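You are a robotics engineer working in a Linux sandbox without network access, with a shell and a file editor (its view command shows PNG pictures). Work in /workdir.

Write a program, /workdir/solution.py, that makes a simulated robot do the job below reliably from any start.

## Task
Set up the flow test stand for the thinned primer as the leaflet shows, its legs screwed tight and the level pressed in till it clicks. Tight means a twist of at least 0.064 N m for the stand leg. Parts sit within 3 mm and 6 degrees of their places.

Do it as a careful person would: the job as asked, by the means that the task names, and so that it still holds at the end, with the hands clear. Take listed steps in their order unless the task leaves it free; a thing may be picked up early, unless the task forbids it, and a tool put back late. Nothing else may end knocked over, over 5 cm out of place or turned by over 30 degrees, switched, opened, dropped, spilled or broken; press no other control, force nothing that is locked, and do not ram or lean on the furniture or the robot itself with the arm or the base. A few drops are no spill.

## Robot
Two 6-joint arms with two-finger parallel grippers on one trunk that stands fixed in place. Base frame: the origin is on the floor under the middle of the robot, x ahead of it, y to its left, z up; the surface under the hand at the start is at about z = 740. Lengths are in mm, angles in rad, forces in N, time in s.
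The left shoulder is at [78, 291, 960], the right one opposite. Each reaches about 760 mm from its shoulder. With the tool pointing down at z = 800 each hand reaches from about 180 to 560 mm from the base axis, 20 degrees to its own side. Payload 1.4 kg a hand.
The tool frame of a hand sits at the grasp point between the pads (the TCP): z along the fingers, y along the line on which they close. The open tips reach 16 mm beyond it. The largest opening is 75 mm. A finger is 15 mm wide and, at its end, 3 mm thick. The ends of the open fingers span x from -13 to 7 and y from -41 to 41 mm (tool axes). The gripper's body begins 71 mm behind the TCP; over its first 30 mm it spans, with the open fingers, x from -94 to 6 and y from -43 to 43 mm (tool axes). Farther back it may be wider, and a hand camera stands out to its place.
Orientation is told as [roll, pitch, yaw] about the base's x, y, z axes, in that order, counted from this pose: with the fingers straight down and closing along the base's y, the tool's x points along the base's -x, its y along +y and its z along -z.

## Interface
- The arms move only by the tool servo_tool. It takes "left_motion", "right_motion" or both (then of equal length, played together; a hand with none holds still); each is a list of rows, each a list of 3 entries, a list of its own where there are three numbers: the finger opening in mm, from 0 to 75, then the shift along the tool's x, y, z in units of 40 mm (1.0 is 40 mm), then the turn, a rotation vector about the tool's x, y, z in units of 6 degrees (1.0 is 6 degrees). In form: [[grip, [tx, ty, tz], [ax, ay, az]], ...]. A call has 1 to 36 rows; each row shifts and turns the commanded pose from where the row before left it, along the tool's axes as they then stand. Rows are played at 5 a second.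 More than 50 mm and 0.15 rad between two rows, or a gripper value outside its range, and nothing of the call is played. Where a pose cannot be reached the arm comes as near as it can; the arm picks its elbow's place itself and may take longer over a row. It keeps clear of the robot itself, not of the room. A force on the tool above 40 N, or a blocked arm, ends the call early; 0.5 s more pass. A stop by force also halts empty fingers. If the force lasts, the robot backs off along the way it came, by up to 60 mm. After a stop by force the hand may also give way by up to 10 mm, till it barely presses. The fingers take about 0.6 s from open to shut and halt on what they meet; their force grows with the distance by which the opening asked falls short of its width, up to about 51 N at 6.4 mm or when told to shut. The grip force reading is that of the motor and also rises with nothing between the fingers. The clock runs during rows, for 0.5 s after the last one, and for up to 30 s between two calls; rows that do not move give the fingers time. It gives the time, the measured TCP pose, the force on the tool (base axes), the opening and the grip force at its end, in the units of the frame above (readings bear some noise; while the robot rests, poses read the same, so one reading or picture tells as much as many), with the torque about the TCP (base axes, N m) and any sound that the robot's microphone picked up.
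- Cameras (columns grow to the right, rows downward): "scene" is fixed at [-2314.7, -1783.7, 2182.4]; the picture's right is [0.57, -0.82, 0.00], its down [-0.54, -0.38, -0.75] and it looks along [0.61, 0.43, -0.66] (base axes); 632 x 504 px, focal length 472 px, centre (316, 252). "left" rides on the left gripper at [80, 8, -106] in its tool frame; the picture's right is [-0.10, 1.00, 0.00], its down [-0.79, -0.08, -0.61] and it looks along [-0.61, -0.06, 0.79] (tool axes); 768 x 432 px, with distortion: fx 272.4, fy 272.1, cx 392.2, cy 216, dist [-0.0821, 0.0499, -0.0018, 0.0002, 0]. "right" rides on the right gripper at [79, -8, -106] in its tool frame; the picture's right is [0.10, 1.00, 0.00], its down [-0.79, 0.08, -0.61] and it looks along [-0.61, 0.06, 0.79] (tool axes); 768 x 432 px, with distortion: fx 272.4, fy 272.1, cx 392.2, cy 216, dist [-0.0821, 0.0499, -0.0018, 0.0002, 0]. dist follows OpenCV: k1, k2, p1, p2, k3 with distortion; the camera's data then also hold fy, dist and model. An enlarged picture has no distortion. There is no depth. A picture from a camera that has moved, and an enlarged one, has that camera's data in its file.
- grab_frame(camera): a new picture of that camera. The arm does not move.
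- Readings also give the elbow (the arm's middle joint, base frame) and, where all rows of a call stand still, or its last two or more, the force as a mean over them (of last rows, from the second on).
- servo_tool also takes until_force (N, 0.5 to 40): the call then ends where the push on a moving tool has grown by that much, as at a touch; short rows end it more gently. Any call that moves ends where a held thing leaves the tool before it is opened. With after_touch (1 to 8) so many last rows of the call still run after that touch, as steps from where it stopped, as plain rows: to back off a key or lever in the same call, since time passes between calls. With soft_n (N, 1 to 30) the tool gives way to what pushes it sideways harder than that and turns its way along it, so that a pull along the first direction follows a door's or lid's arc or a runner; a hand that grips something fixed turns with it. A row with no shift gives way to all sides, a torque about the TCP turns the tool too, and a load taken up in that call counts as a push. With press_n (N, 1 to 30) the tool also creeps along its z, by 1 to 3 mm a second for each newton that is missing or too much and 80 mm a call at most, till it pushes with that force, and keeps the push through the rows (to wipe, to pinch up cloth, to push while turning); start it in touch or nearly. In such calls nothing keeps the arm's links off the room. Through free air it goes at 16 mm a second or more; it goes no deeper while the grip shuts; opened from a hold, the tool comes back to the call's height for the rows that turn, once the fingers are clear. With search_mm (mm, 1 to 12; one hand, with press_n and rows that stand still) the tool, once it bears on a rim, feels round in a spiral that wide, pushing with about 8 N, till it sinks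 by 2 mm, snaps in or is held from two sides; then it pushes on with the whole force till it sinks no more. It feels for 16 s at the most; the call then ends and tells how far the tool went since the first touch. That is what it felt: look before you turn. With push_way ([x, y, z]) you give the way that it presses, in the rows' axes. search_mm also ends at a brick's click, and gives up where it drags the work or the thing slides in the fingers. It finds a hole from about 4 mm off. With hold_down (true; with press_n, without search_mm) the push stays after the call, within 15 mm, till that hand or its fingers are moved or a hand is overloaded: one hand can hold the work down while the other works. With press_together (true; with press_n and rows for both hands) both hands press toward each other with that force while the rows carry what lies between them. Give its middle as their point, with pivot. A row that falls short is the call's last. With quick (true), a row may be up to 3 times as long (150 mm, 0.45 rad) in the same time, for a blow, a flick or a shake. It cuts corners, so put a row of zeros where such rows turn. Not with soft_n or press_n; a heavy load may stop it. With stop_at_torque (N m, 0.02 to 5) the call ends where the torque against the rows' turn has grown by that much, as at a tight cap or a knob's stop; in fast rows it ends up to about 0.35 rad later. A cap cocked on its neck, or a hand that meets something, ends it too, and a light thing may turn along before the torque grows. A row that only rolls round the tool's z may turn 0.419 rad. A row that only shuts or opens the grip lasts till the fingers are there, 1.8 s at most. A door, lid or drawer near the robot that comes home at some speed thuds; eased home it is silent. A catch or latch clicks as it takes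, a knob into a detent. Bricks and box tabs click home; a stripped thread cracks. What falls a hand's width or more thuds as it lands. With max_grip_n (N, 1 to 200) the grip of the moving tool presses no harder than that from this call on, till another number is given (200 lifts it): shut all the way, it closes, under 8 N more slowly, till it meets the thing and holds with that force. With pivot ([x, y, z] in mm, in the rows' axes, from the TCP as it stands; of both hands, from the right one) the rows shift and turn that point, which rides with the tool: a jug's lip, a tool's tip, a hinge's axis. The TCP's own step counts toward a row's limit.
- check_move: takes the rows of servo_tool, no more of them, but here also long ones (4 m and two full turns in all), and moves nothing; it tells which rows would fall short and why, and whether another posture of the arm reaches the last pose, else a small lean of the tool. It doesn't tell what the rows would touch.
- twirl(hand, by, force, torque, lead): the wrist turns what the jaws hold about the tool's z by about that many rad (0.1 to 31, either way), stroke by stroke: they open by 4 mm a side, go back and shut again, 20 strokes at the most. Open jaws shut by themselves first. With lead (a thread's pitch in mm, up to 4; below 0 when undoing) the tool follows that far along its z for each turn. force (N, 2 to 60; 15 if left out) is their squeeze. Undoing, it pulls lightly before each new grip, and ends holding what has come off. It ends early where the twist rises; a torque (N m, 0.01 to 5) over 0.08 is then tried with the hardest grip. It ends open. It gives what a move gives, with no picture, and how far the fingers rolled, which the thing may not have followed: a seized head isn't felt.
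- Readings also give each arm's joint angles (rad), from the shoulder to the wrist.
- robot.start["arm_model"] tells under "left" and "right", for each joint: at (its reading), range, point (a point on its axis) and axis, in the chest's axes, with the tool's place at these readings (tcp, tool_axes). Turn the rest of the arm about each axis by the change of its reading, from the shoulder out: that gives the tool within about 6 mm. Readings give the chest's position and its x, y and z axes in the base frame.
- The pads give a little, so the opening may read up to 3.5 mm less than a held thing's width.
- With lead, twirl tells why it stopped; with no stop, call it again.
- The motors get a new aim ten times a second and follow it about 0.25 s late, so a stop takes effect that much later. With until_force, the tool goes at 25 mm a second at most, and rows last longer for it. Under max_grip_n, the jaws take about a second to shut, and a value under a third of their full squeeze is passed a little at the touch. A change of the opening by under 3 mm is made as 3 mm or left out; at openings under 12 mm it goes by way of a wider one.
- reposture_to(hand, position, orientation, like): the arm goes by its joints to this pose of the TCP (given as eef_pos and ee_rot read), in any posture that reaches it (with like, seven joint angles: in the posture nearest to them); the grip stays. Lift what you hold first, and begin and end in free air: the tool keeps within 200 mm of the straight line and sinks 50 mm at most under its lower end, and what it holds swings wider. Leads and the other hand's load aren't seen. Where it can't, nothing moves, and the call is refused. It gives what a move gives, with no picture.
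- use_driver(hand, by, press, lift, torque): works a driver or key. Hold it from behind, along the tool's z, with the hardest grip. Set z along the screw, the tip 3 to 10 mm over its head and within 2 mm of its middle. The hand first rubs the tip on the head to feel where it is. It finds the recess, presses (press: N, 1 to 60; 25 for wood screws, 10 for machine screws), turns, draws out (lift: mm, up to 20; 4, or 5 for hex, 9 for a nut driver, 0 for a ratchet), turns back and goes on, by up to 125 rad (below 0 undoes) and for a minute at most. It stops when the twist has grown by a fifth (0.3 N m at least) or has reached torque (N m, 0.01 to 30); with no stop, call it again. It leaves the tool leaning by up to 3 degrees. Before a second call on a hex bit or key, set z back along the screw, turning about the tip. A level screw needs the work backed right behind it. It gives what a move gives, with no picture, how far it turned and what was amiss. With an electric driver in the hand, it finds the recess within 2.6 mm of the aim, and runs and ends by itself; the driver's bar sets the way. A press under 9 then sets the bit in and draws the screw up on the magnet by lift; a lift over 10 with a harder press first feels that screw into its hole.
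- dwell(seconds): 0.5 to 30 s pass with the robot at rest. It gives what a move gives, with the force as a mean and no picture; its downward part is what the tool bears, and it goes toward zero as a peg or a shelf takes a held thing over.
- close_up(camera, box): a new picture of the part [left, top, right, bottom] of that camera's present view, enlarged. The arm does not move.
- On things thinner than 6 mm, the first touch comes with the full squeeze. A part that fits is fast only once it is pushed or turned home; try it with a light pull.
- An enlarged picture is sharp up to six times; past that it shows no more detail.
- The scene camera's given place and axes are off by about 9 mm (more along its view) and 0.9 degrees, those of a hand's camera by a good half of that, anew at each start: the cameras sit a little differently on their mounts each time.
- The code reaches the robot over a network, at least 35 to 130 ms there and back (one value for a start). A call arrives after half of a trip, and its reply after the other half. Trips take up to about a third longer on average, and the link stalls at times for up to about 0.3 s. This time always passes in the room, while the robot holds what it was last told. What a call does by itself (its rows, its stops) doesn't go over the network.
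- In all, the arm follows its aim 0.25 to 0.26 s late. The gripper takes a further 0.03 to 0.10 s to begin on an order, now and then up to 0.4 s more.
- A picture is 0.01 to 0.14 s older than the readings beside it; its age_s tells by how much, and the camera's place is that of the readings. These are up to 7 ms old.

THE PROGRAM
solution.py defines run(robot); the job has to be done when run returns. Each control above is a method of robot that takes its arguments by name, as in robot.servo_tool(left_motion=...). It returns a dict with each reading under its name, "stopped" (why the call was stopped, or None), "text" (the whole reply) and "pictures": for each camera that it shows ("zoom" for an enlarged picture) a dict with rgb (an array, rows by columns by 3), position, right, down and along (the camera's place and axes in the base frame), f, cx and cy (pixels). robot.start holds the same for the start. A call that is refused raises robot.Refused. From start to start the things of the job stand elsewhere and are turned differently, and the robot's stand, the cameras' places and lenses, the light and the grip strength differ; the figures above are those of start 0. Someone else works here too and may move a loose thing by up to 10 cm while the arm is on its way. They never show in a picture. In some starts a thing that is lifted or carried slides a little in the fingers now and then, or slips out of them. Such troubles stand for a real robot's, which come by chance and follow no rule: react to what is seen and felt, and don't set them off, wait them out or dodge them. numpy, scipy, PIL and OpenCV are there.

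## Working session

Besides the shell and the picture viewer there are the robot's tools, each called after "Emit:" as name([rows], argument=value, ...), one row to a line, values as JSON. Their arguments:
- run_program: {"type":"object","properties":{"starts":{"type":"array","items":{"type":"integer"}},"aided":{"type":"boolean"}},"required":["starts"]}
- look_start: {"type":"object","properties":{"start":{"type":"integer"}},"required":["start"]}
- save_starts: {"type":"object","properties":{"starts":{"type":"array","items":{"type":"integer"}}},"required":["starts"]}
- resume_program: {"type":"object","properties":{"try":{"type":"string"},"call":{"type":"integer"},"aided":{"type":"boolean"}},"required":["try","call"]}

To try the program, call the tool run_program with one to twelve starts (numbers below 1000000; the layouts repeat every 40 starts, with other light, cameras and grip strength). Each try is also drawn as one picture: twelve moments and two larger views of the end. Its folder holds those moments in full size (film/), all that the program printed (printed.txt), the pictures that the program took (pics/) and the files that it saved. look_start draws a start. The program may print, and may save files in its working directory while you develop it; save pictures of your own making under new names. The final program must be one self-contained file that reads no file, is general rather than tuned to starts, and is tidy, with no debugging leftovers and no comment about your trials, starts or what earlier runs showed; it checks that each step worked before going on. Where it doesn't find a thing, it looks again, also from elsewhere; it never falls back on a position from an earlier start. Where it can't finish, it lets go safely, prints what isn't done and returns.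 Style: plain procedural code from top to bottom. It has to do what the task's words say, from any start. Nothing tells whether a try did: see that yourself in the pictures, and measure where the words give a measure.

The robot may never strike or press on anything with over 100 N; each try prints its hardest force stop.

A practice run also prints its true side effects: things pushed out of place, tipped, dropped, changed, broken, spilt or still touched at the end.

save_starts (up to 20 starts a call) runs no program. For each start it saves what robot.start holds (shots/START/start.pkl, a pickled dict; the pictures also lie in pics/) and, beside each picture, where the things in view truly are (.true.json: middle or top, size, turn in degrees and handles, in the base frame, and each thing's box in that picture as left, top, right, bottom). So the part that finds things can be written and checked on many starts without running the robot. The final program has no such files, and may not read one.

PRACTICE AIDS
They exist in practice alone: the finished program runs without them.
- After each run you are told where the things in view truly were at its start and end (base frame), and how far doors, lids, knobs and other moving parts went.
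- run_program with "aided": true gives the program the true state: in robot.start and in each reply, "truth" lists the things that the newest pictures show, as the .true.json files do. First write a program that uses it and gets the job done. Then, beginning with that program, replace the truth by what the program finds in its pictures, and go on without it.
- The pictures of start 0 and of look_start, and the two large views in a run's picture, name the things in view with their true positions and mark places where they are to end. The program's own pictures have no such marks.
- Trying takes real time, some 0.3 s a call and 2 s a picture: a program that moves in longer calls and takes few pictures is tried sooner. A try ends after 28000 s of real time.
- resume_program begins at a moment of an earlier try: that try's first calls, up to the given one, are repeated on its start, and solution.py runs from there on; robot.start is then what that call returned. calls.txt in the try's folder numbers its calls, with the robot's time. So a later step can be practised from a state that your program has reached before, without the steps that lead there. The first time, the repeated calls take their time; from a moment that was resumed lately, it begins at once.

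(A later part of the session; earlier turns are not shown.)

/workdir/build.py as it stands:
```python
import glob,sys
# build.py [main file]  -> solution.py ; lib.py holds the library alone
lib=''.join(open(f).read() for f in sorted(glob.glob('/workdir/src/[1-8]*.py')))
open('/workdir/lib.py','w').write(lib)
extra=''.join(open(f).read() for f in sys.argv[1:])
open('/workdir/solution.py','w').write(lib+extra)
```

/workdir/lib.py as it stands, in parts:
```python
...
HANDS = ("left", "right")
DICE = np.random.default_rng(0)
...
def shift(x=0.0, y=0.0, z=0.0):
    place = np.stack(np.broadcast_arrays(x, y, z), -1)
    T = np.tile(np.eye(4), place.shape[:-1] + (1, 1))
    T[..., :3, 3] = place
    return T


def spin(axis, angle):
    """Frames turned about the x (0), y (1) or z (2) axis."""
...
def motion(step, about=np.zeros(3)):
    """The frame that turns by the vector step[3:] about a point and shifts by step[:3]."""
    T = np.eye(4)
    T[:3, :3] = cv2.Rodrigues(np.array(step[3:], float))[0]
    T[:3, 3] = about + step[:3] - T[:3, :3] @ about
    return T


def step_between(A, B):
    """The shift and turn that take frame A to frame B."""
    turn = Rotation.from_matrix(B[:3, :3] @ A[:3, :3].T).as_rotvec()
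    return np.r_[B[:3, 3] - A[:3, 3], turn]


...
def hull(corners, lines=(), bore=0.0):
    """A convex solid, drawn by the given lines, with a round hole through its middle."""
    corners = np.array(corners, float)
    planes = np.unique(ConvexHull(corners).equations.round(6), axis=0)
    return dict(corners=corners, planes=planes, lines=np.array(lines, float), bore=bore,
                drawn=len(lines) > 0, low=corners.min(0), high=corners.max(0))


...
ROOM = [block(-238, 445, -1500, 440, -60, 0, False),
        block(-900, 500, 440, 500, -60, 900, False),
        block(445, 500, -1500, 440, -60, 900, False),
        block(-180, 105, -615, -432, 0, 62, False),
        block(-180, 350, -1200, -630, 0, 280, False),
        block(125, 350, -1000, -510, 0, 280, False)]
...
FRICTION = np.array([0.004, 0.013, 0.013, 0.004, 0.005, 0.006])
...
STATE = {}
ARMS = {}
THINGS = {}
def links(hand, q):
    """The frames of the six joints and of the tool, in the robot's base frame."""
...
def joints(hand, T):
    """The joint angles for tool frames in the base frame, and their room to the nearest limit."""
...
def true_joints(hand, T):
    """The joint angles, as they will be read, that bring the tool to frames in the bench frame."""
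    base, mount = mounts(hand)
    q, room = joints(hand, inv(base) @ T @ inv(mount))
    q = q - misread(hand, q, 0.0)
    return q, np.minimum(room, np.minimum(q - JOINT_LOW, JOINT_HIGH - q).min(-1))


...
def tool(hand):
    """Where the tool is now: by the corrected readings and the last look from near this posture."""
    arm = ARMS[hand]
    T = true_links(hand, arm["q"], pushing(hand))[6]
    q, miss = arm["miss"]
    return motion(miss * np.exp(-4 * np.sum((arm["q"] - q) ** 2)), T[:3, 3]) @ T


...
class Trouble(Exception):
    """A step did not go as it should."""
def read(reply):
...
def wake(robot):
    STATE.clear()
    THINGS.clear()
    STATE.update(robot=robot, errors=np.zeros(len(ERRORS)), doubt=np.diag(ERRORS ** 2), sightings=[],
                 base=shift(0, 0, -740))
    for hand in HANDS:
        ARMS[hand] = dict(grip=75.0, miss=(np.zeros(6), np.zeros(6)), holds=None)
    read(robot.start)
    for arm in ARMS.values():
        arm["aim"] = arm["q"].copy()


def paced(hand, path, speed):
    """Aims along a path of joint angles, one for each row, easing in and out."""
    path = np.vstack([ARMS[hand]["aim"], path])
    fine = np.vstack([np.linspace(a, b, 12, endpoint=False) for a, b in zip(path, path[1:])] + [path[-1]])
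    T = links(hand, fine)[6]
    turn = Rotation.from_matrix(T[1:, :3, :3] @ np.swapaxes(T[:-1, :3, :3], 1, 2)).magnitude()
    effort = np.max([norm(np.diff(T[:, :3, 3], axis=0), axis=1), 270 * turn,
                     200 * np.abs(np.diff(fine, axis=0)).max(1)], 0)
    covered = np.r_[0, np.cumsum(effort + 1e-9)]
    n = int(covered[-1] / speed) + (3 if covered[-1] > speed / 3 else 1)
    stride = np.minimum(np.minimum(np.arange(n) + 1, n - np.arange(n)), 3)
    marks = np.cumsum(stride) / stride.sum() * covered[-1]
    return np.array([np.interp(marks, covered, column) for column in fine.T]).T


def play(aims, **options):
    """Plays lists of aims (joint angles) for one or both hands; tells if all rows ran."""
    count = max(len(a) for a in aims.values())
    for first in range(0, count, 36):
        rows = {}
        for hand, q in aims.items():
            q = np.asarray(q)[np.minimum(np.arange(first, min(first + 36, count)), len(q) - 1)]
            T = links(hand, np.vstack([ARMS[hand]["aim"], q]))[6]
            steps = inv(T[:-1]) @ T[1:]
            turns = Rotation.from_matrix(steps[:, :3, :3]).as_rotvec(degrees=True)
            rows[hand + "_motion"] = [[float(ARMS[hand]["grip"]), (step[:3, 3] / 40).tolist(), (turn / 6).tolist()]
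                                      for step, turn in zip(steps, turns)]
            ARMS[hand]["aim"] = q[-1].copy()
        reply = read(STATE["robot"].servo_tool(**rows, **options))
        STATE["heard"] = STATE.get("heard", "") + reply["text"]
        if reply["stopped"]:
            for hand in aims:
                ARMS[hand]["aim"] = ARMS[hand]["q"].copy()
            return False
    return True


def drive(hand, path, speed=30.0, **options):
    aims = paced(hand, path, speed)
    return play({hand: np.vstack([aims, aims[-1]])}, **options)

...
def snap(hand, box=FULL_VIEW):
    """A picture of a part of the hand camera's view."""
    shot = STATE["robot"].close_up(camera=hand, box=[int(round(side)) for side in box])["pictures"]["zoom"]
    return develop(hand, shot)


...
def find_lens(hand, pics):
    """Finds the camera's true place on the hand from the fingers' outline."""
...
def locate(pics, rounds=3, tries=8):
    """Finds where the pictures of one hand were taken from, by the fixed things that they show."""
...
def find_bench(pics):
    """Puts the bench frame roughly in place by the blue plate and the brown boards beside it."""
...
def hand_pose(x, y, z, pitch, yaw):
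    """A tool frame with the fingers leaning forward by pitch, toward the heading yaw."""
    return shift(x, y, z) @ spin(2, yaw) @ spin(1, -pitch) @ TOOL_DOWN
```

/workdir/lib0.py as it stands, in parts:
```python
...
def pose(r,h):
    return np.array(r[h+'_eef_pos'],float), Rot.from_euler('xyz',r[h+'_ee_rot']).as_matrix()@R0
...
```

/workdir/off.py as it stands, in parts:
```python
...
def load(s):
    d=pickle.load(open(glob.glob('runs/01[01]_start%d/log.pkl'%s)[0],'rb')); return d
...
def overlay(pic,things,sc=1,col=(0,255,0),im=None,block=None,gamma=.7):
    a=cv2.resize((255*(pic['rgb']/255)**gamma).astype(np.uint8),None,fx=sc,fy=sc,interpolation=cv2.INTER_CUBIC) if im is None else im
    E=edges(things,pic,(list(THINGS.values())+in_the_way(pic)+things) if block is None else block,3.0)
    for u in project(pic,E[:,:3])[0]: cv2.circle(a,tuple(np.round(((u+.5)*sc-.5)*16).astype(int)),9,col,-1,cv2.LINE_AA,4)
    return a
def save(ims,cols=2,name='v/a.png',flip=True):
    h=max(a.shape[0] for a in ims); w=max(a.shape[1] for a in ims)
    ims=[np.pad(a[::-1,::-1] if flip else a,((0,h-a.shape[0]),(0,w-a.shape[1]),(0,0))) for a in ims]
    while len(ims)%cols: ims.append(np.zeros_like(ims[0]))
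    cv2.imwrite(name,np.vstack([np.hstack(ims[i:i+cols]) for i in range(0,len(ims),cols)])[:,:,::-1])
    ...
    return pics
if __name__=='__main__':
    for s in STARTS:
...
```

```bash
cd /workdir; cat > ov.py <<'E'
from off import *
import off
s=int(sys.argv[1]); idx=[int(a) for a in sys.argv[2:]]
pics,st,ar,th=pickle.load(open('/tmp/sv%d.pkl'%s,'rb')); STATE.update(st); ARMS.update(ar); THINGS.update(th)
save([overlay(pics[i],list(THINGS.values())) for i in idx],2)
print(pics[0]['rgb'].shape,pics[0]['f'])
E
ls /tmp/sv*.pkl | wc -l; python3 ov.py 5 0 1 2 3 6 7; cat shots/5/pics/000_left.true.json | head -60
```

```text
24
(435, 768, 3) 265.0
{"time_s": 0.0, "things": [{"name": "catch beaker", "centre": [252.0, 152.0, 770.0], "size": [52.0, 52.0, 60.0], "yaw": -111.0, "tilt": 0, "foot_top_z": [740.0, 800.0], "box": [263, -22, 336, 57]}, {"name": "cup ring", "centre": [490.0, 240.0, 763.0], "size": [136.0, 136.0, 11.0], "yaw": -90.0, "tilt": 0, "foot_top_z": [758.0, 769.0], "box": [376, 162, 459, 243]}, {"name": "flow cup", "centre": [343.0, 68.0, 773.0], "size": [58.0, 58.0, 66.0], "yaw": 62.0, "tilt": 0, "foot_top_z": [740.0, 806.0], "box": [222, 106, 287, 169]}, {"name": "paint sieve", "centre": [363.0, -300.0, 754.0], "size": [58.0, 58.0, 28.0], "yaw": 9.0, "tilt": 0, "foot_top_z": [740.0, 768.0], "box": [-78, 163, 40, 214]}, {"name": "stopwatch", "centre": [290.0, -82.0, 749.0], "size": [44.0, 60.0, 18.0], "yaw": 8.0, "tilt": 0, "foot_top_z": [740.0, 758.0], "box": [75, 71, 164, 132]}, {"name": "stand leg", "centre": [330.0, 290.0, 808.0], "size": [18.0, 18.0, 124.0], "yaw": -90.0, "tilt": 0, "foot_top_z": [746.0, 870.0], "box": [444, 69, 492, 113]}, {"name": "stand leg", "centre": [330.0, 240.0, 808.0], "size": [18.0, 18.0, 124.0], "yaw": -90.0, "tilt": 0, "foot_top_z":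 [746.0, 870.0], "box": [400, 77, 429, 125]}, {"name": "stand leg", "centre": [330.0, 190.0, 808.0], "size": [18.0, 18.0, 124.0], "yaw": -90.0, "tilt": 0, "foot_top_z": [746.0, 870.0], "box": [346, 86, 372, 135]}, {"name": "nozzle seal", "centre": [325.0, -410.0, 757.0], "size": [32.0, 30.0, 4.0], "yaw": -90.0, "tilt": 0, "foot_top_z": [755.0, 759.0], "box": [-292, 150, -174, 186]}, {"name": "air cap", "centre": [400.0, -405.0, 767.0], "size": [41.0, 40.0, 42.0], "yaw": -90.0, "tilt": 0, "foot_top_z": [746.0, 788.0], "box": [-151, 205, -20, 247]}, {"name": "air filter", "centre": [485.0, -425.0, 767.0], "size": [24.0, 24.0, 42.0], "yaw": -90.0, "tilt": 0, "foot_top_z": [746.0, 788.0], "box": [-44, 257, 28, 291]}, {"name": "valve stem", "centre": [325.0, -480.0, 773.0], "size": [13.0, 13.0, 51.0], "yaw": -90.0, "tilt": 0, "foot_top_z": [748.0, 799.0], "box": [-629, 172, -416, 202]}, {"name": "leaflet", "centre": [692.0, -63.0, 873.0], "size": [420.0, 193.0, 265.0], "yaw": -92.0, "tilt": 0, "foot_top_z": [740.0, 1005.0], "box": [80, 259, 389, 524]}, {"name": "air baffle", "centre": [400.0, -475.0, 752.0], "size": [41.0, 41.0, 12.0], "yaw": -90.0, "tilt": 0, "foot_top_z": [746.0, 758.0], "box": [-212, 214, -107, 248]}]}
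```

View /workdir/v/a.png

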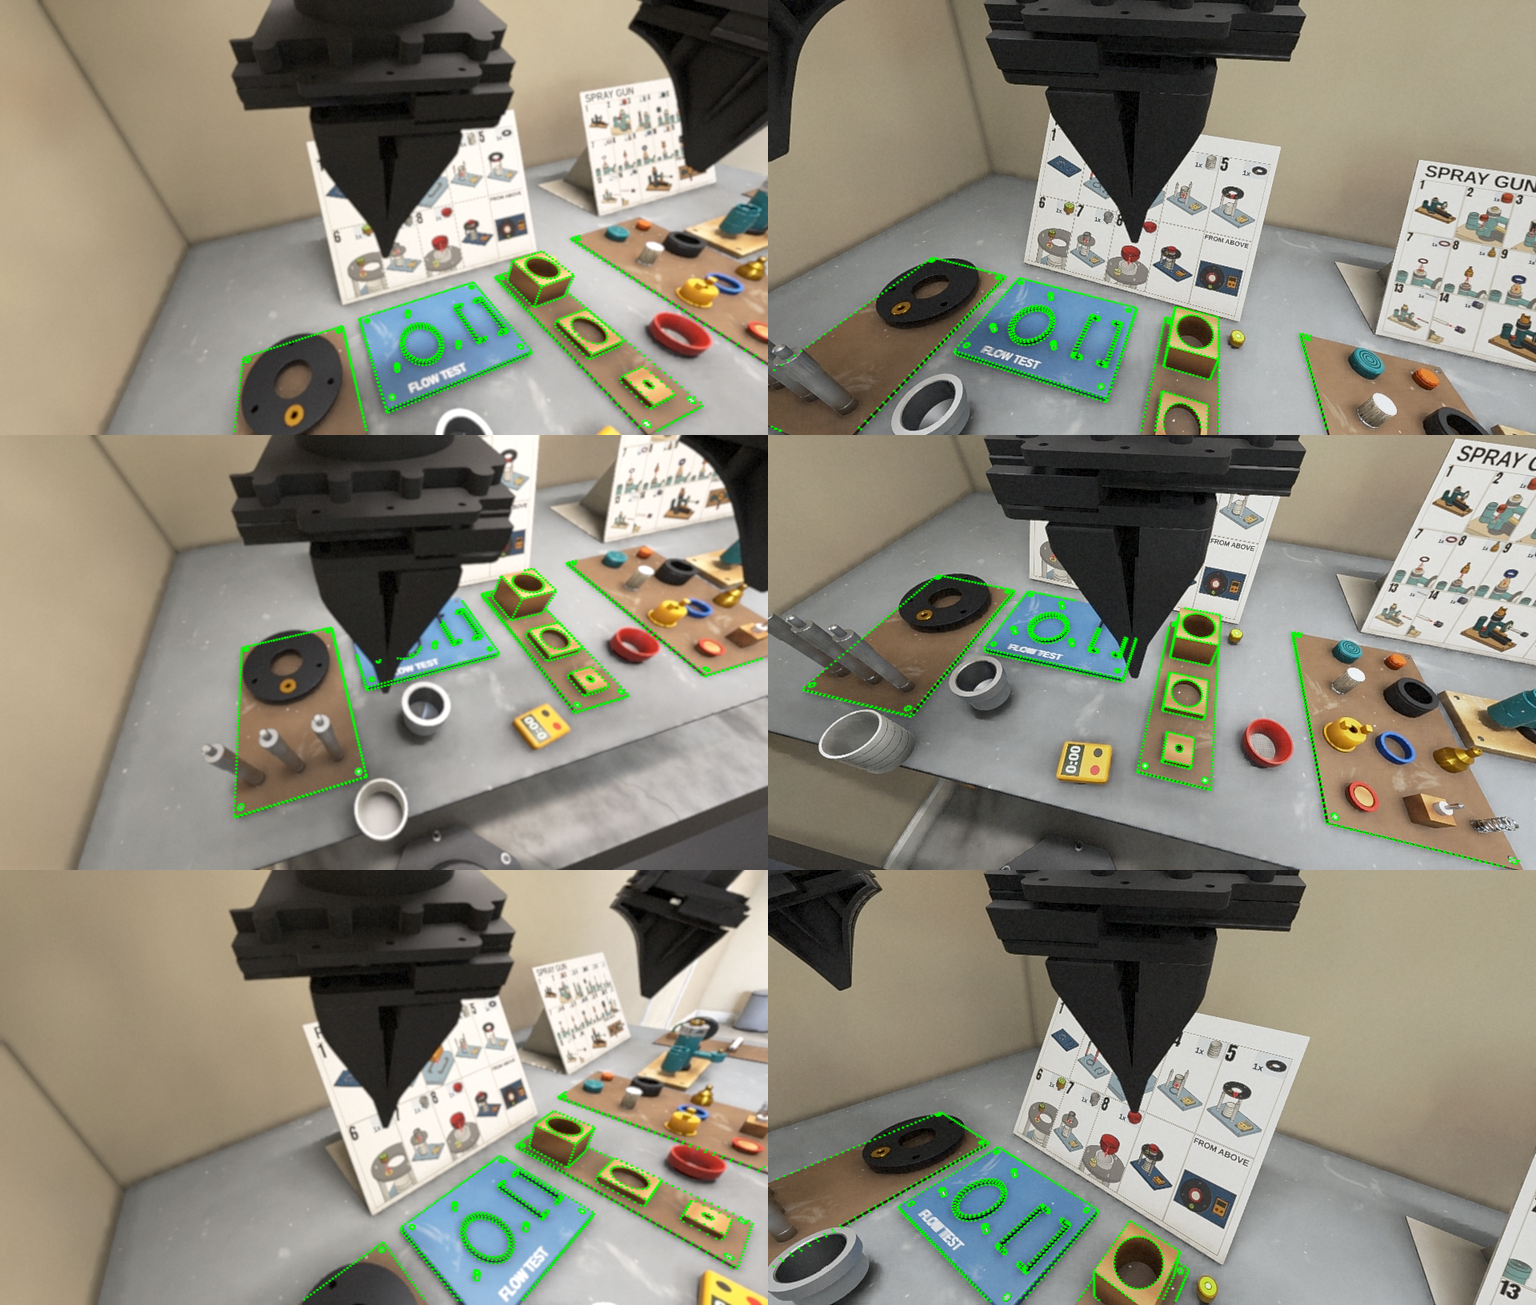

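```bash
cd /workdir; cat >> off.py <<'E'

def restore(s):
    pics,st,ar,th=pickle.load(open('/tmp/sv%d.pkl'%s,'rb')); STATE.clear(); STATE.update(st); ARMS.update(ar); THINGS.clear(); THINGS.update(th); return pics
def truth(s):
    out={}; legs=set()
    for f in glob.glob('shots/%d/pics/*.true.json'%(s%40)):
        for t in json.load(open(f))['things']:
            if t['name']=='stand leg': legs.add(tuple(t['centre']))
            else: out[t['name']]=t
    o=np.array(out['cup ring']['centre'])-[10,190,23]
    for t in out.values(): t['at']=np.array(t['centre'])-o
    out['origin']=o
    return out
E
python3 - <<'E'
import re
s=open('/workdir/off.py').read()
i=s.index("if __name__"); j=s.index("def restore")
open('/workdir/off.py','w').write(s[:i]+s[j:]+s[i:j])
E
cat > lf.py <<'E'
from off import *
for s in range(20):
    t=truth(s); print(s,t['origin'][:2],*['%s %s y%d t%d |'%(n.split()[-1],t[n]['at'].astype(int),t[n]['yaw'],t[n]['tilt']) for n in t if n in('leaflet','flow cup','catch beaker','paint sieve','stopwatch') or 'level' in n])
ims=[]
for s in (0,5,10,14):
    pics=restore(s); t=truth(s)['leaflet']
    T=shift(*t['at'][:2],0)@spin(2,np.radians(t['yaw']+90))
    c=[(-96.5,210,0),(-96.5,-210,0),(0,-210,265),(0,210,265)]
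    L=dict(solids=[hull(c+[(96.5,210,0),(96.5,-210,0)],[(c[i],c[(i+1)%4]) for i in range(4)])],T=T)
    W=dict(solids=[hull(ROOM[0]['corners'],[((-238,440,0),(445,440,0)),((445,440,0),(445,-440,0)),((-238,440,0),(-238,-440,0)),((445,440,0),(445,440,400))])],T=np.eye(4))
    ims+=[overlay(pics[i],[L,W],block=[]) for i in (2,8)]
save(ims)
E
python3 lf.py
```

```text
0 [480.   0.] beaker [-113  371   30] y-125 t0 | cup [  40 -171   33] y72 t0 | sieve [ -74 -295   18] y61 t13 | stopwatch [-111  -47    9] y68 t0 | level [-210  -86   10] y101 t0 |
1 [530.  50.] beaker [-121   36   30] y-124 t0 | cup [  31 -163   33] y-45 t0 | sieve [-138 -183   18] y-163 t12 | stopwatch [-115  -64    9] y-115 t0 | level [-216 -175   10] y109 t0 |
2 [580.   0.] beaker [-122   52   30] y4 t0 | cup [-161 -327   33] y55 t0 | sieve [  78 -314   14] y-165 t0 | stopwatch [-165 -101    9] y35 t0 | level [ -79 -235   16] y82 t0 |
3 [530. 100.] beaker [-44 319  30] y40 t0 | cup [-112  -29   33] y-90 t0 | sieve [-202  -76   14] y-66 t0 | stopwatch [-118   58    9] y124 t0 | level [-144 -159   10] y-37 t0 |
4 [580.   0.] beaker [-204   54   30] y-168 t0 | cup [ -77 -125   33] y0 t0 | sieve [-98  35  14] y-5 t0 | stopwatch [-166 -149    9] y-75 t0 | level [ -70 -238   17] y120 t90 |
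5 [480.  50.] beaker [-228  102   30] y-111 t0 | cup [-137   18   33] y62 t0 | sieve [-117 -350   14] y9 t0 | stopwatch [-190 -132    9] y8 t0 | leaflet [ 212 -113  133] y-92 t0 |
6 [480. 100.] beaker [-108  -20   30] y-56 t0 | cup [-193 -294   33] y108 t0 | sieve [ -33 -346   14] y63 t0 | stopwatch [-197  -87    9] y-6 t0 | level [-134  101   10] y73 t0 |
7 [530.   0.] beaker [-128   -8   30] y85 t0 | cup [  20 -349   33] y52 t0 | sieve [-116 -304   17] y140 t9 | stopwatch [-128  -97    9] y-95 t0 | level [-209 -109   10] y41 t0 |
8 [530. 100.] beaker [-179   27   30] y111 t0 | cup [-179 -328   26] y134 t82 | sieve [ -57 -350   14] y-107 t0 | stopwatch [-131  -63    9] y176 t0 | level [-169 -136   10] y-27 t0 |
9 [480. 150.] beaker [-206 -159   30] y46 t0 | cup [ 139 -256   33] y146 t0 | sieve [-114 -168   14] y-74 t0 | stopwatch [ -91 -342    9] y95 t0 | level [-105    3   10] y-174 t0 |
10 [480. 100.] beaker [ 36 359  30] y-90 t0 | cup [  98 -342   33] y-107 t0 | sieve [ -41 -363   14] y15 t0 | stopwatch [-167  -66    9] y33 t0 | level [128 -88  10] y-21 t0 | leaflet [266  46 133] y-92 t0 |
11 [430. 100.] beaker [-142 -151   30] y84 t0 | cup [-147 -319   33] y117 t0 | sieve [-183   47   14] y-165 t0 | stopwatch [-132  -61    9] y86 t0 | level [-207 -129   10] y-147 t0 |
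12 [530.   0.] beaker [-112   49   30] y51 t0 | cup [  68 -177   33] y12 t0 | sieve [ -78 -180   17] y79 t11 | stopwatch [-178 -142    9] y166 t0 | level [ -93 -340   10] y-177 t0 |
13 [530.  50.] beaker [-183  321   30] y-156 t0 | cup [-138 -104   33] y77 t0 | sieve [-105 -309   14] y-56 t0 | stopwatch [  92 -339    9] y-52 t0 |
14 [480.  50.] beaker [-150   42   30] y-157 t0 | cup [  15 -340   26] y179 t83 | sieve [ -83 -360   14] y-29 t0 | stopwatch [-125 -124    9] y83 t0 | level [122  50  10] y124 t180 |
15 [530.   0.] beaker [-130    5   30] y0 t0 | cup [-171 -131   33] y-163 t0 | sieve [ -61 -345   14] y44 t0 | stopwatch [-157 -361    9] y-27 t0 | level [110 -84  10] y23 t0 |
16 [580. 150.] beaker [-101  -30   30] y-38 t0 | cup [ -36 -181   27] y105 t43 | sieve [ -36 -349   14] y166 t0 | stopwatch [-140 -135    9] y3 t0 | level [-214 -295   10] y-176 t0 |
17 [580.   0.] beaker [-153   18   30] y69 t0 | cup [107  -1  26] y143 t48 | sieve [-216 -313   14] y128 t0 | stopwatch [-136 -117    9] y96 t0 | level [ -53 -158   10] y-90 t0 |
18 [480. 150.] beaker [-172   55   30] y7 t0 | cup [ 118 -121   26] y-76 t48 | sieve [ -53 -344   14] y178 t0 | stopwatch [-149  -40    9] y133 t0 | level [-112   53   10] y33 t0 |
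19 [580.  50.] beaker [-151   13   30] y16 t0 | cup [-178  -95   33] y64 t0 | sieve [  51 -348   14] y-20 t0 | stopwatch [-171 -357    9] y-65 t0 | level [123 -27  10] y-169 t0 |Traceback (most recent call last):
  File "/workdir/lf.py", line 6, in <module>
    pics=restore(s); t=truth(s)['leaflet']
                       ~~~~~~~~^^^^^^^^^^^
KeyError: 'leaflet'
```

View /workdir/v/a.png

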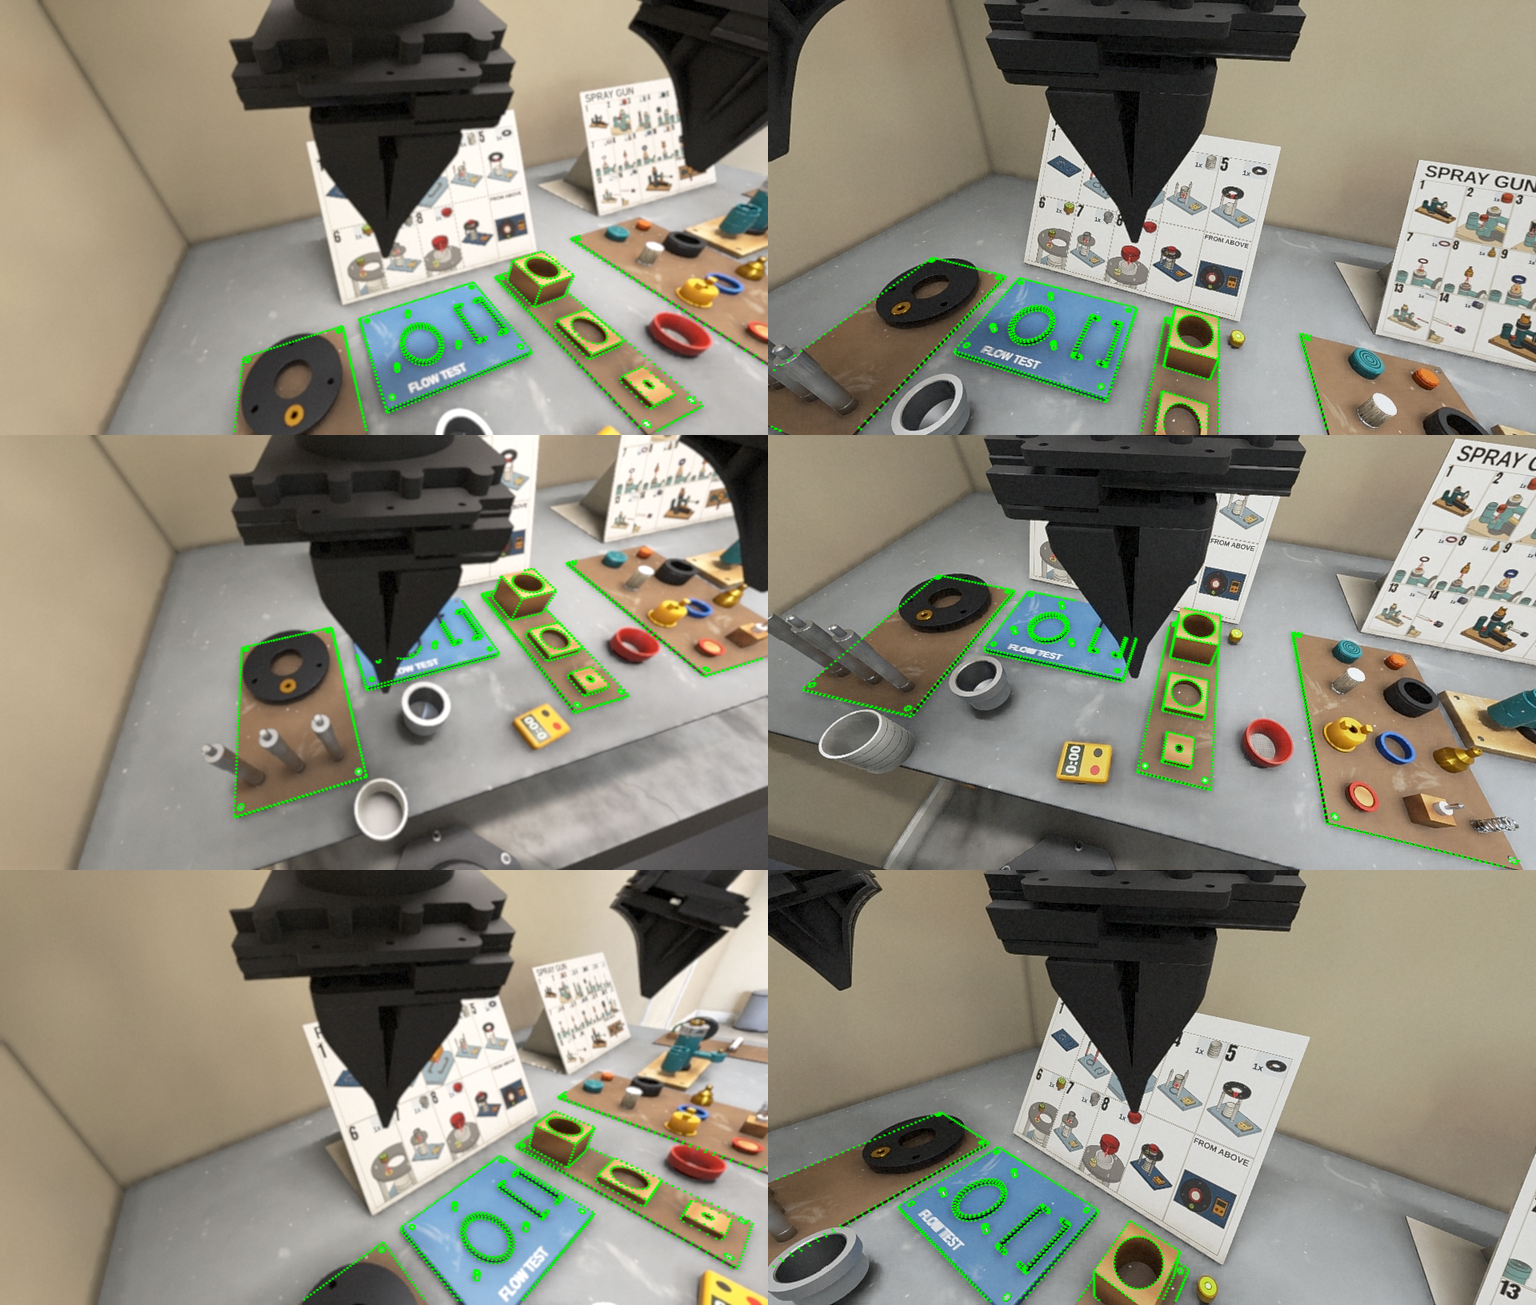

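```bash
cd /workdir; cat > lf.py <<'E'
from off import *
ims=[]
for s,(x,y,a) in {0:(715,95,-98),5:(692,-63,-92),10:(746,146,-92),14:(746,-65,-82)}.items():
    pics=restore(s); o=truth(s)['origin']
    T=shift(x-o[0],y-o[1],0)@spin(2,np.radians(a+90))
    c=[(-96.5,210,0),(-96.5,-210,0),(0,-210,265),(0,210,265)]
    L=dict(solids=[hull(c+[(96.5,210,0),(96.5,-210,0)],[(c[i],c[(i+1)%4]) for i in range(4)])],T=T)
    W=dict(solids=[hull(ROOM[0]['corners'],[((-238,440,0),(445,440,0)),((445,440,0),(445,-440,0)),((-238,440,0),(-238,-440,0)),((445,440,0),(445,440,400))])],T=np.eye(4))
    ims+=[overlay(pics[i],[L,W],block=[]) for i in (2,8)]
save(ims)
E
python3 lf.py
```

```text
(no output)
```

View /workdir/v/a.png

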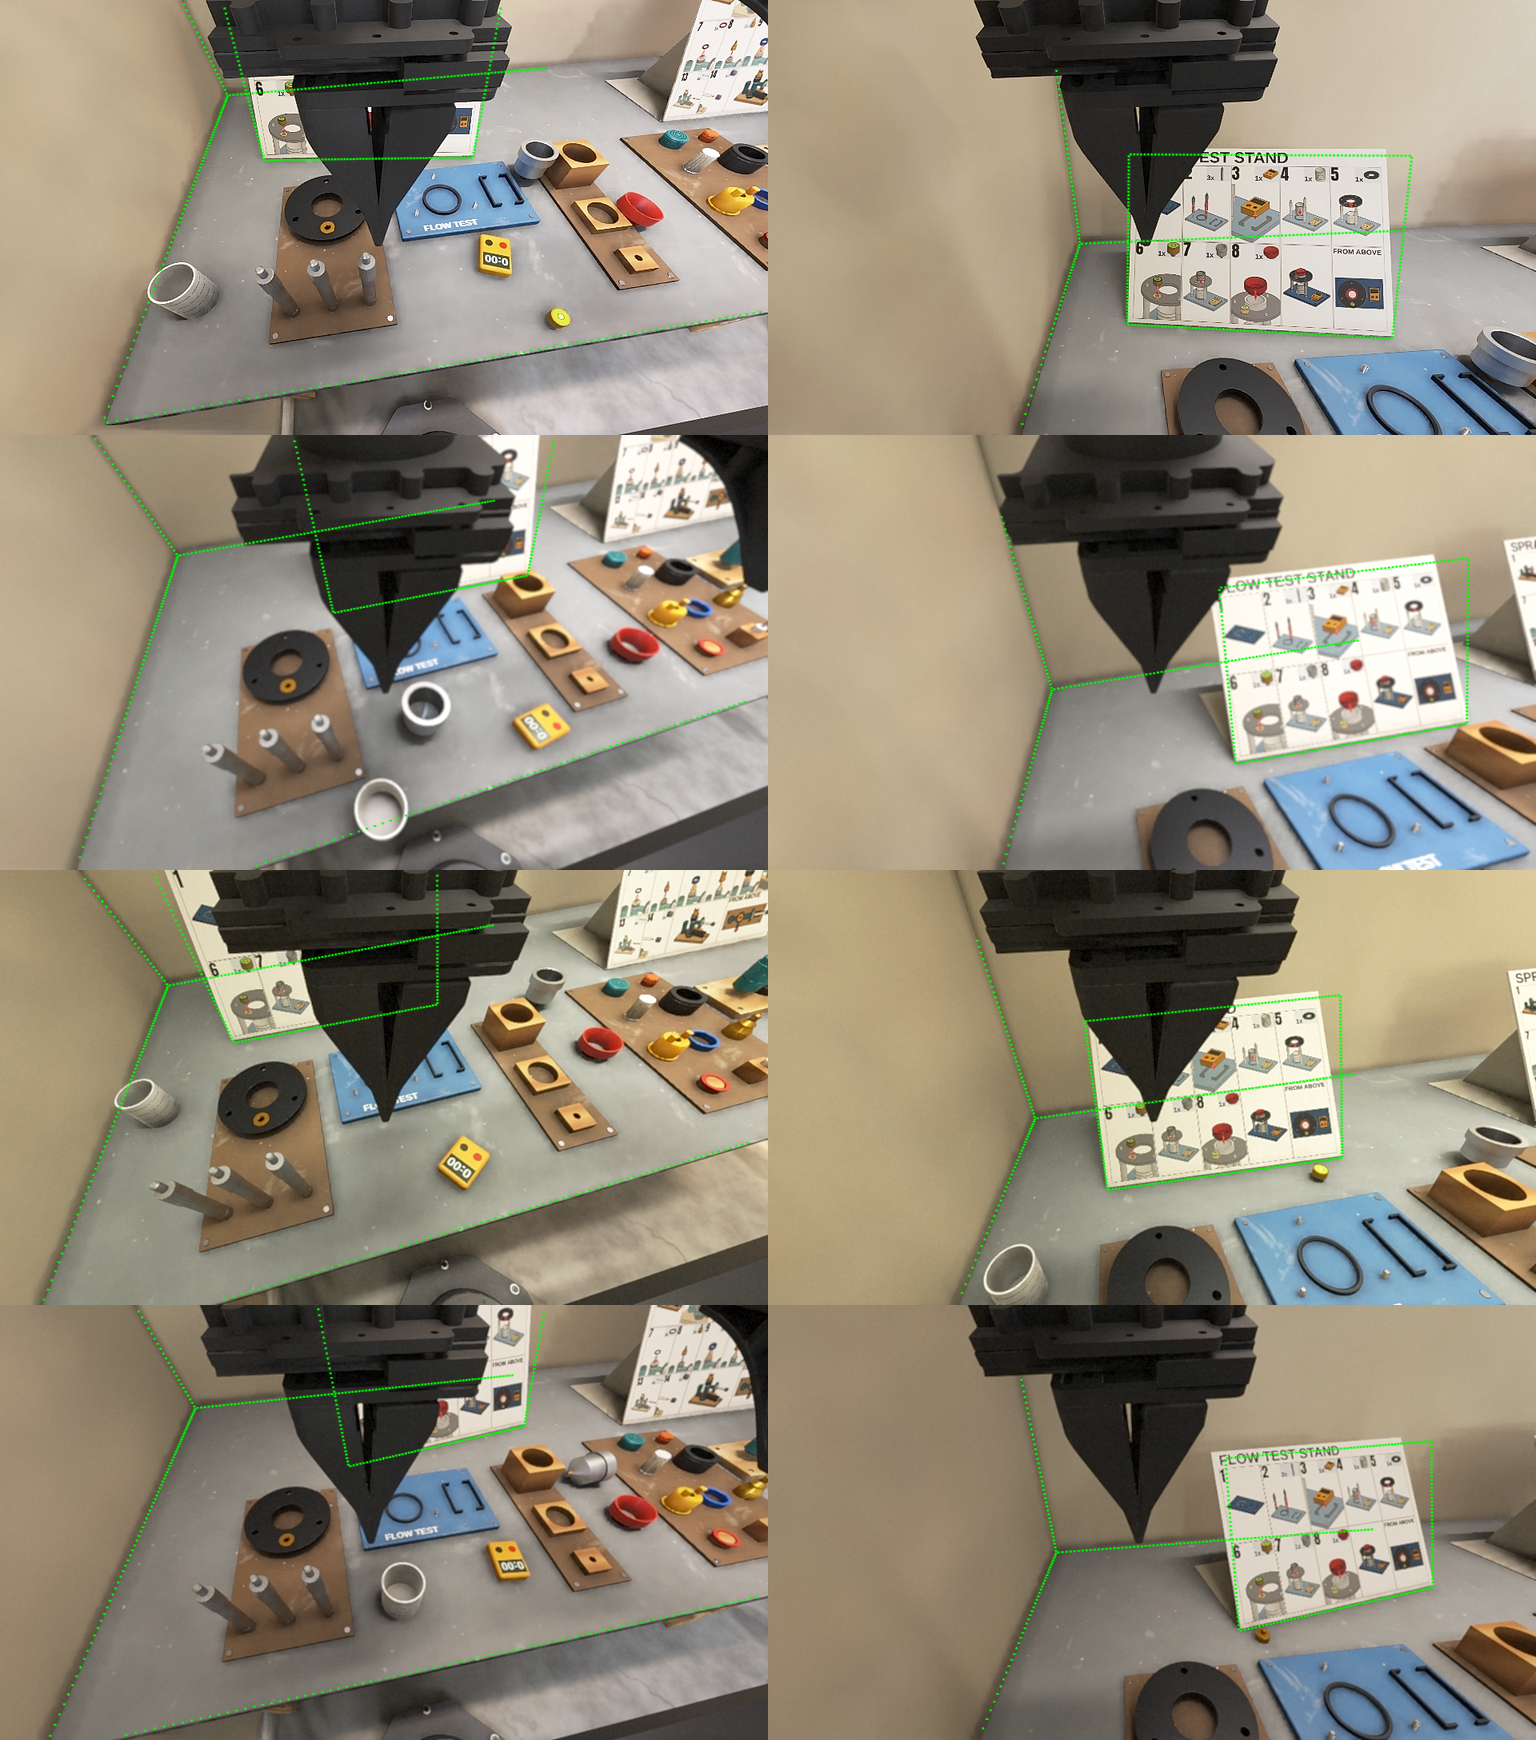

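```bash
cd /workdir; python3 - <<'E'
s=open('src/40_driving.py').read()
i=s.index("def paced")
s=s[:i]+'''def paced(hand, path, speed):
    """Joint angles along a path from where the arm stands, one set for each row, easing in and out."""
    path = np.vstack([ARMS[hand]["q"], path])
    fine = np.vstack([np.linspace(a, b, 12, endpoint=False) for a, b in zip(path, path[1:])] + [path[-1]])
    T = links(hand, fine)[6]
    turn = Rotation.from_matrix(T[1:, :3, :3] @ np.swapaxes(T[:-1, :3, :3], 1, 2)).magnitude()
    effort = np.max([norm(np.diff(T[:, :3, 3], axis=0), axis=1), 270 * turn,
                     200 * np.abs(np.diff(fine, axis=0)).max(1)], 0)
    covered = np.r_[0, np.cumsum(effort + 1e-9)]
    n = int(covered[-1] / speed) + (4 if covered[-1] > speed / 2 else 1)
    stride = np.minimum(np.minimum(np.arange(n) + 1, n - np.arange(n)), 3)
    marks = np.cumsum(stride) / stride.sum() * covered[-1]
    return np.array([np.interp(marks, covered, column) for column in fine.T]).T


def play(hand, aims, **options):
    """Plays a list of aims (joint angles) for a hand."""
    arm = ARMS[hand]
    for first in range(0, len(aims), 36):
        q = np.vstack([arm["aim"], aims[first:first + 36]])
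        T = links(hand, q)[6]
        steps = inv(T[:-1]) @ T[1:]
        turns = Rotation.from_matrix(steps[:, :3, :3]).as_rotvec(degrees=True)
        rows = [[arm["grip"], (step[:3, 3] / 40).tolist(), (turn / 6).tolist()] for step, turn in zip(steps, turns)]
        reply = read(STATE["robot"].servo_tool(**{hand + "_motion": rows}, **options))
        arm["aim"] = q[-1]
        STATE["heard"] += reply["text"]
        if reply["stopped"]:
            arm["aim"] = arm["q"].copy()
            raise Trouble(f"the {hand} arm was stopped: {reply['stopped']}")


def set_grip(hand, gap, force=None):
    ARMS[hand]["grip"] = float(np.clip(gap, 0, 75))
    play(hand, [ARMS[hand]["aim"]] * 2, **({"max_grip_n": force} if force else {}))


def follow(hand, path, speed, free=True):
    """Moves through joint angles; each motor is aimed ahead by as much as its friction holds it back."""
    arm = ARMS[hand]
    before, lean, aims = arm["q"], arm["aim"] - arm["q"], []
    rows = paced(hand, path, speed)
    mark, way = before.copy(), np.zeros(6)
    for i, q in enumerate(rows):
        ahead = rows[min(i + 1, len(rows) - 1)] - mark
        moves = np.abs(ahead) > 0.0004
        way = np.where(moves, np.sign(ahead), way)
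        mark = np.where(moves, q, mark)
        lean = np.select([way > 0, way < 0], arm["drag"], lean)
        aims.append(q + lean)
    play(hand, aims + aims[-1:])
    lean, went = arm["aim"] - arm["q"], arm["q"] - before
    for drag, side in zip(arm["drag"], (1, -1)) if free else ():
        felt = (way == side) & ((side * went > 0.0008) | (side * (lean - drag) > 0))
        drag[felt] = np.clip(lean, -3 * FRICTION, 3 * FRICTION)[felt]


def line(hand, goal):
    """The joint angles that take the tool straight to a pose."""
    start = tool(hand)
    step = step_between(start, goal)
    parts = np.linspace(0, 1, 2 + int(norm(step[:3]) / 10 + norm(step[3:]) / 0.1))
    q = true_joints(hand, np.array([motion(part * step, start[:3, 3]) @ start for part in parts]))[0]
    return q[1:] + ARMS[hand]["q"] - q[0]


def glide(hand, goal, within=0.5, speed=10.0):
    """Brings the tool straight to a pose in free air; tells how far off it stays."""
    for _ in range(5):
        miss = step_between(tool(hand), goal)
        if norm(miss * [1, 1, 1, 60, 60, 60]) < within:
            break
        follow(hand, line(hand, goal), speed)
    return norm(step_between(tool(hand), goal)[:3])
'''
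s=s.replace("base=shift(0, 0, -740))","base=shift(0, 0, -740), heard=\"\")").replace("holds=None)","holds=None,\n                          drag=np.outer([0.7, -0.7], FRICTION))")
open('src/40_driving.py','w').write(s)
E
cat > t_common.py <<'E'


import pickle, time, os
np.set_printoptions(precision=2, suppress=True, linewidth=200)
LOG = []
_develop = develop
def develop(hand, shot):
    LOG.append(dict(hand=hand, shot=shot, reply={k: v for k, v in STATE["reply"].items() if k not in ("pictures", "text")},
                    aims={h: ARMS[h]["aim"].copy() for h in HANDS}))
    return _develop(hand, shot)

def quick_start(robot):
    wake(robot)
    pics = []
    for hand, side in zip(HANDS, (1, -1)):
        follow(hand, [joints(hand, hand_pose(375, side * 120, 1060, 0.35, -0.15 * side))[0]], 30)
    for hand in HANDS:
        find_lens(hand, [snap(hand, (160, 130, 620, 388))])
        set_grip(hand, 0)
        pics.append(snap(hand))
    find_bench(pics)
    for pic in pics:
        pic["cam"] = tool(pic["hand"]) @ ARMS[pic["hand"]]["lens"]
        print(locate([pic], 5, 40))
    for hand, side in zip(HANDS, (1, -1)):
        follow(hand, [joints(hand, hand_pose(280, side * 200, 990, 0.0, -0.2 * side))[0]], 30)
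        print(locate([snap(hand)]))
E
cat > t_creep.py <<'E'

def run(robot):
    quick_start(robot)
    hand = "left"
    arm = ARMS[hand]
    data = []
    _play = globals()["play"]
    def play(hand, aims, **o):
        _play(hand, aims, **o)
        r = STATE["reply"]
        data.append((arm["aim"].copy(), arm["q"].copy(), r["left_contact_force"], r["left_moment"]))
    globals()["play"] = play
    T0 = hand_pose(0, 0, 150, 0.5, -0.5)
    follow(hand, [true_joints(hand, T0)[0]], 30)
    print(locate([snap(hand)]))
    for k in range(12):
        T = motion(DICE.normal(size=6) * [1, 1, 1, .005, .005, .005] * (1, 2, 8)[k % 3], T0[:3, 3]) @ T0
        out = []
        for i in range(4):
            follow(hand, line(hand, T), 10)
            out.append(step_between(tool(hand), T)[:3])
        print(k, *out, arm["drag"].ravel() * 1000)
    for pitch in (0.5, 0.9):
        T = hand_pose(0, 0, 90 if pitch > .6 else 50, pitch, -0.5)
        glide(hand, T); print(locate([snap(hand)]))
        if pitch > .6: break
        T = hand_pose(0, 0, 32, pitch, -0.5)
        glide(hand, T)
        data.append(None)
        a0 = arm["aim"].copy(); q0 = true_joints(hand, T)[0]
        for d in (2, 4, 6, 8, 12, 16, 22, 28, 34, 22, 12, 0):
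            play(hand, [a0 + true_joints(hand, shift(0, 0, -d) @ T)[0] - q0] * 3)
            print(d, tool(hand)[:3, 3], (arm["aim"] - arm["q"]) * 1000, data[-1][2:])
    pickle.dump(data, open("creep.pkl", "wb"))
    print(os.getcwd(), os.path.exists("/workdir/lib.py"))
E
python3 build.py t_common.py t_creep.py
```

```text
(no output)
```

Emit:
run_program(starts=[0])

```text
start 0: the program ran to its end; ended at 112 s after 91 calls; force stops 0; side effects: none; picture: runs/012_start0/film.png
truly, at the start (base frame, mm): catch beaker middle [367.0, 371.0, 770.0], turned -125.0 degrees; cup ring middle [490.0, 190.0, 763.0], turned -90.0 degrees; flow cup middle [520.0, -171.0, 773.0], turned 72.0 degrees; paint sieve middle [406.0, -295.0, 758.0], turned 61.0 degrees; stopwatch middle [369.0, -47.0, 749.0], turned 68.0 degrees; stand leg middle [330.0, 240.0, 808.0], turned -90.0 degrees; stand leg middle [330.0, 190.0, 808.0], turned -90.0 degrees; stand leg middle [330.0, 140.0, 808.0], turned -90.0 degrees; bubble level middle [270.0, -86.0, 750.0], turned 101.0 degrees; air cap middle [400.0, -455.0, 767.0], turned -90.0 degrees; nozzle seal middle [325.0, -460.0, 757.0], turned -90.0 degrees
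truly, at the end (base frame, mm): catch beaker middle [367.0, 371.0, 770.0], turned -125.0 degrees; cup ring middle [490.0, 190.0, 763.0], turned -90.0 degrees; flow cup middle [520.0, -171.0, 773.0], turned 72.0 degrees; paint sieve middle [406.0, -295.0, 758.0], turned 61.0 degrees; stopwatch middle [369.0, -47.0, 749.0], turned 68.0 degrees; stand leg middle [330.0, 240.0, 808.0], turned -90.0 degrees; stand leg middle [330.0, 190.0, 808.0], turned -90.0 degrees; stand leg middle [330.0, 140.0, 808.0], turned -90.0 degrees; bubble level middle [270.0, -86.0, 750.0], turned 101.0 degrees; leaflet middle [715.0, 95.0, 873.0], turned -98.0 degrees; nozzle seal middle [325.0, -460.0, 757.0], turned -90.0 degrees; air cap middle [400.0, -455.0, 767.0], turned -90.0 degrees; valve stem middle [325.0, -530.0, 773.0], turned -90.0 degrees; air filter middle [485.0, -475.0, 767.0], turned -90.0 degrees; air baffle middle [400.0, -525.0, 752.0], turned -90.0 degrees
 -21.95  -0.44   0.88  -3.51]
5 [-2.    1.96 -6.15] [ 1.37 -0.31  0.63] [ 2.07 -1.78  2.72] [ 0.09 -1.    0.92] [  3.11  12.62   0.11   0.91  11.49   3.25  -4.6  -15.46 -11.41  -0.85  -9.77  -4.32]
6 [-1.05  0.95 -2.89] [-0.21  0.36  0.09] [-0.02  0.12  0.15] [-0.81 -0.08  0.35] [  0.68   7.87   5.01   3.56  12.66   2.22  -5.28 -14.99  -7.94  -2.77  -5.8   -6.46]
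7 [-0.5  -0.33  1.73] [ 0.4  -1.14  1.92] [ 1.51  0.78 -0.15] [-2.01  1.53 -3.71] [ -0.51   7.13   5.01   9.22   5.65   1.63  -3.64 -11.8  -12.08   0.92  -1.46  -2.17]
8 [ 0.45  2.3  -4.61] [-0.95 -1.3  -1.46] [ 0.03 -1.01  2.77] [ 0.82 -0.19  4.44] [  2.49  12.28   2.7    8.47   5.1    3.63  -3.46 -15.21 -11.67   3.11  -7.57  -6.73]
9 [ 0.56 -1.3  -0.23] [ 0.31 -1.08 -0.19] [ 0.12  1.96 -0.66] [-0.09 -0.13 -0.51] [ -0.75  17.92   7.37  12.     5.1   -1.12  -2.63 -16.16 -22.08  -1.1    1.04  -5.73]
10 [-0.28  2.08  0.08] [0.53 0.92 2.24] [ 1.28 -0.56  1.53] [-1.07  0.59 -3.59] [  4.18  12.72   6.27   2.72   2.83   0.82  -2.63 -16.93  -9.15  -1.34  -0.22  -3.83]
11 [-2.1  -2.82 -0.02] [-0.52  0.19  1.78] [-0.49  1.93  0.94] [-0.24 -1.72 -0.49] [ -0.75  10.59   2.94   9.92   9.57   0.82  -5.3  -15.07 -14.85   2.16  -4.06  -7.38]
0.576381
2 [ 2.49 -1.66 34.49] [  3.28  15.43 -14.98  13.21   4.19  -0.64] ([0.0, -0.8, 0.7], [0.0, 0.02, -0.01])
4 [ 2.84 -1.53 32.6 ] [  2.89  13.87 -11.19   8.95   4.04  -0.02] ([-1.7, -0.5, 0.7], [-0.01, -0.02, -0.03])
6 [ 3.7  -1.55 31.36] [ 2.34 14.42 -9.77  8.97  3.65  0.28] ([0.1, 0.5, 0.5], [0.03, 0.01, -0.01])
8 [ 3.55 -1.7  29.36] [  2.63  14.59 -10.05   9.07   3.5    0.53] ([-0.5, 0.1, 1.0], [0.01, 0.0, 0.01])
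12 [ 4.04 -1.73 28.52] [ 2.25 20.11 -6.82  0.36  3.7   0.2 ] ([-0.9, 0.0, 3.0], [0.0, 0.0, 0.01])
16 [ 3.98 -1.93 28.3 ] [ 2.53 28.09 -5.12 -9.33  3.55  0.44] ([-3.0, 1.2, 2.8], [0.0, 0.0, -0.01])
22 [ 3.52 -1.89 27.89] [  2.85  41.64  -5.35 -22.64   3.39   0.72] ([-3.9, 2.0, 6.7], [0.06, 0.05, -0.02])
28 [ 3.75 -1.79 27.48] [  2.54  53.89  -3.54 -36.66   3.54   0.45] ([-5.7, 3.6, 9.4], [0.03, 0.06, 0.0])
34 [ 4.1  -1.68 27.18] [  2.11  66.36  -1.7  -50.93   3.76   0.08] ([-8.3, 4.7, 12.8], [0.05, 0.05, 0.0])
22 [ 3.67 -2.03 28.04] [  2.89  41.36  -4.35 -23.36   3.37   0.75] ([-3.8, 2.7, 9.3], [0.04, 0.07, 0.02])
12 [ 3.76 -1.88 28.48] [ 2.67 20.45 -7.49  0.66  3.48  0.56] ([-1.9, 1.0, 4.6], [0.01, 0.0, 0.01])
0 [ 3.41 -1.13 27.64] [  2.11  -3.22 -14.46  31.29   3.77   0.08] ([-0.2, 0.0, 0.0], [-0.03, -0.07, -0.05])
0.55065304
/workdir/runs/012_start0 True
```

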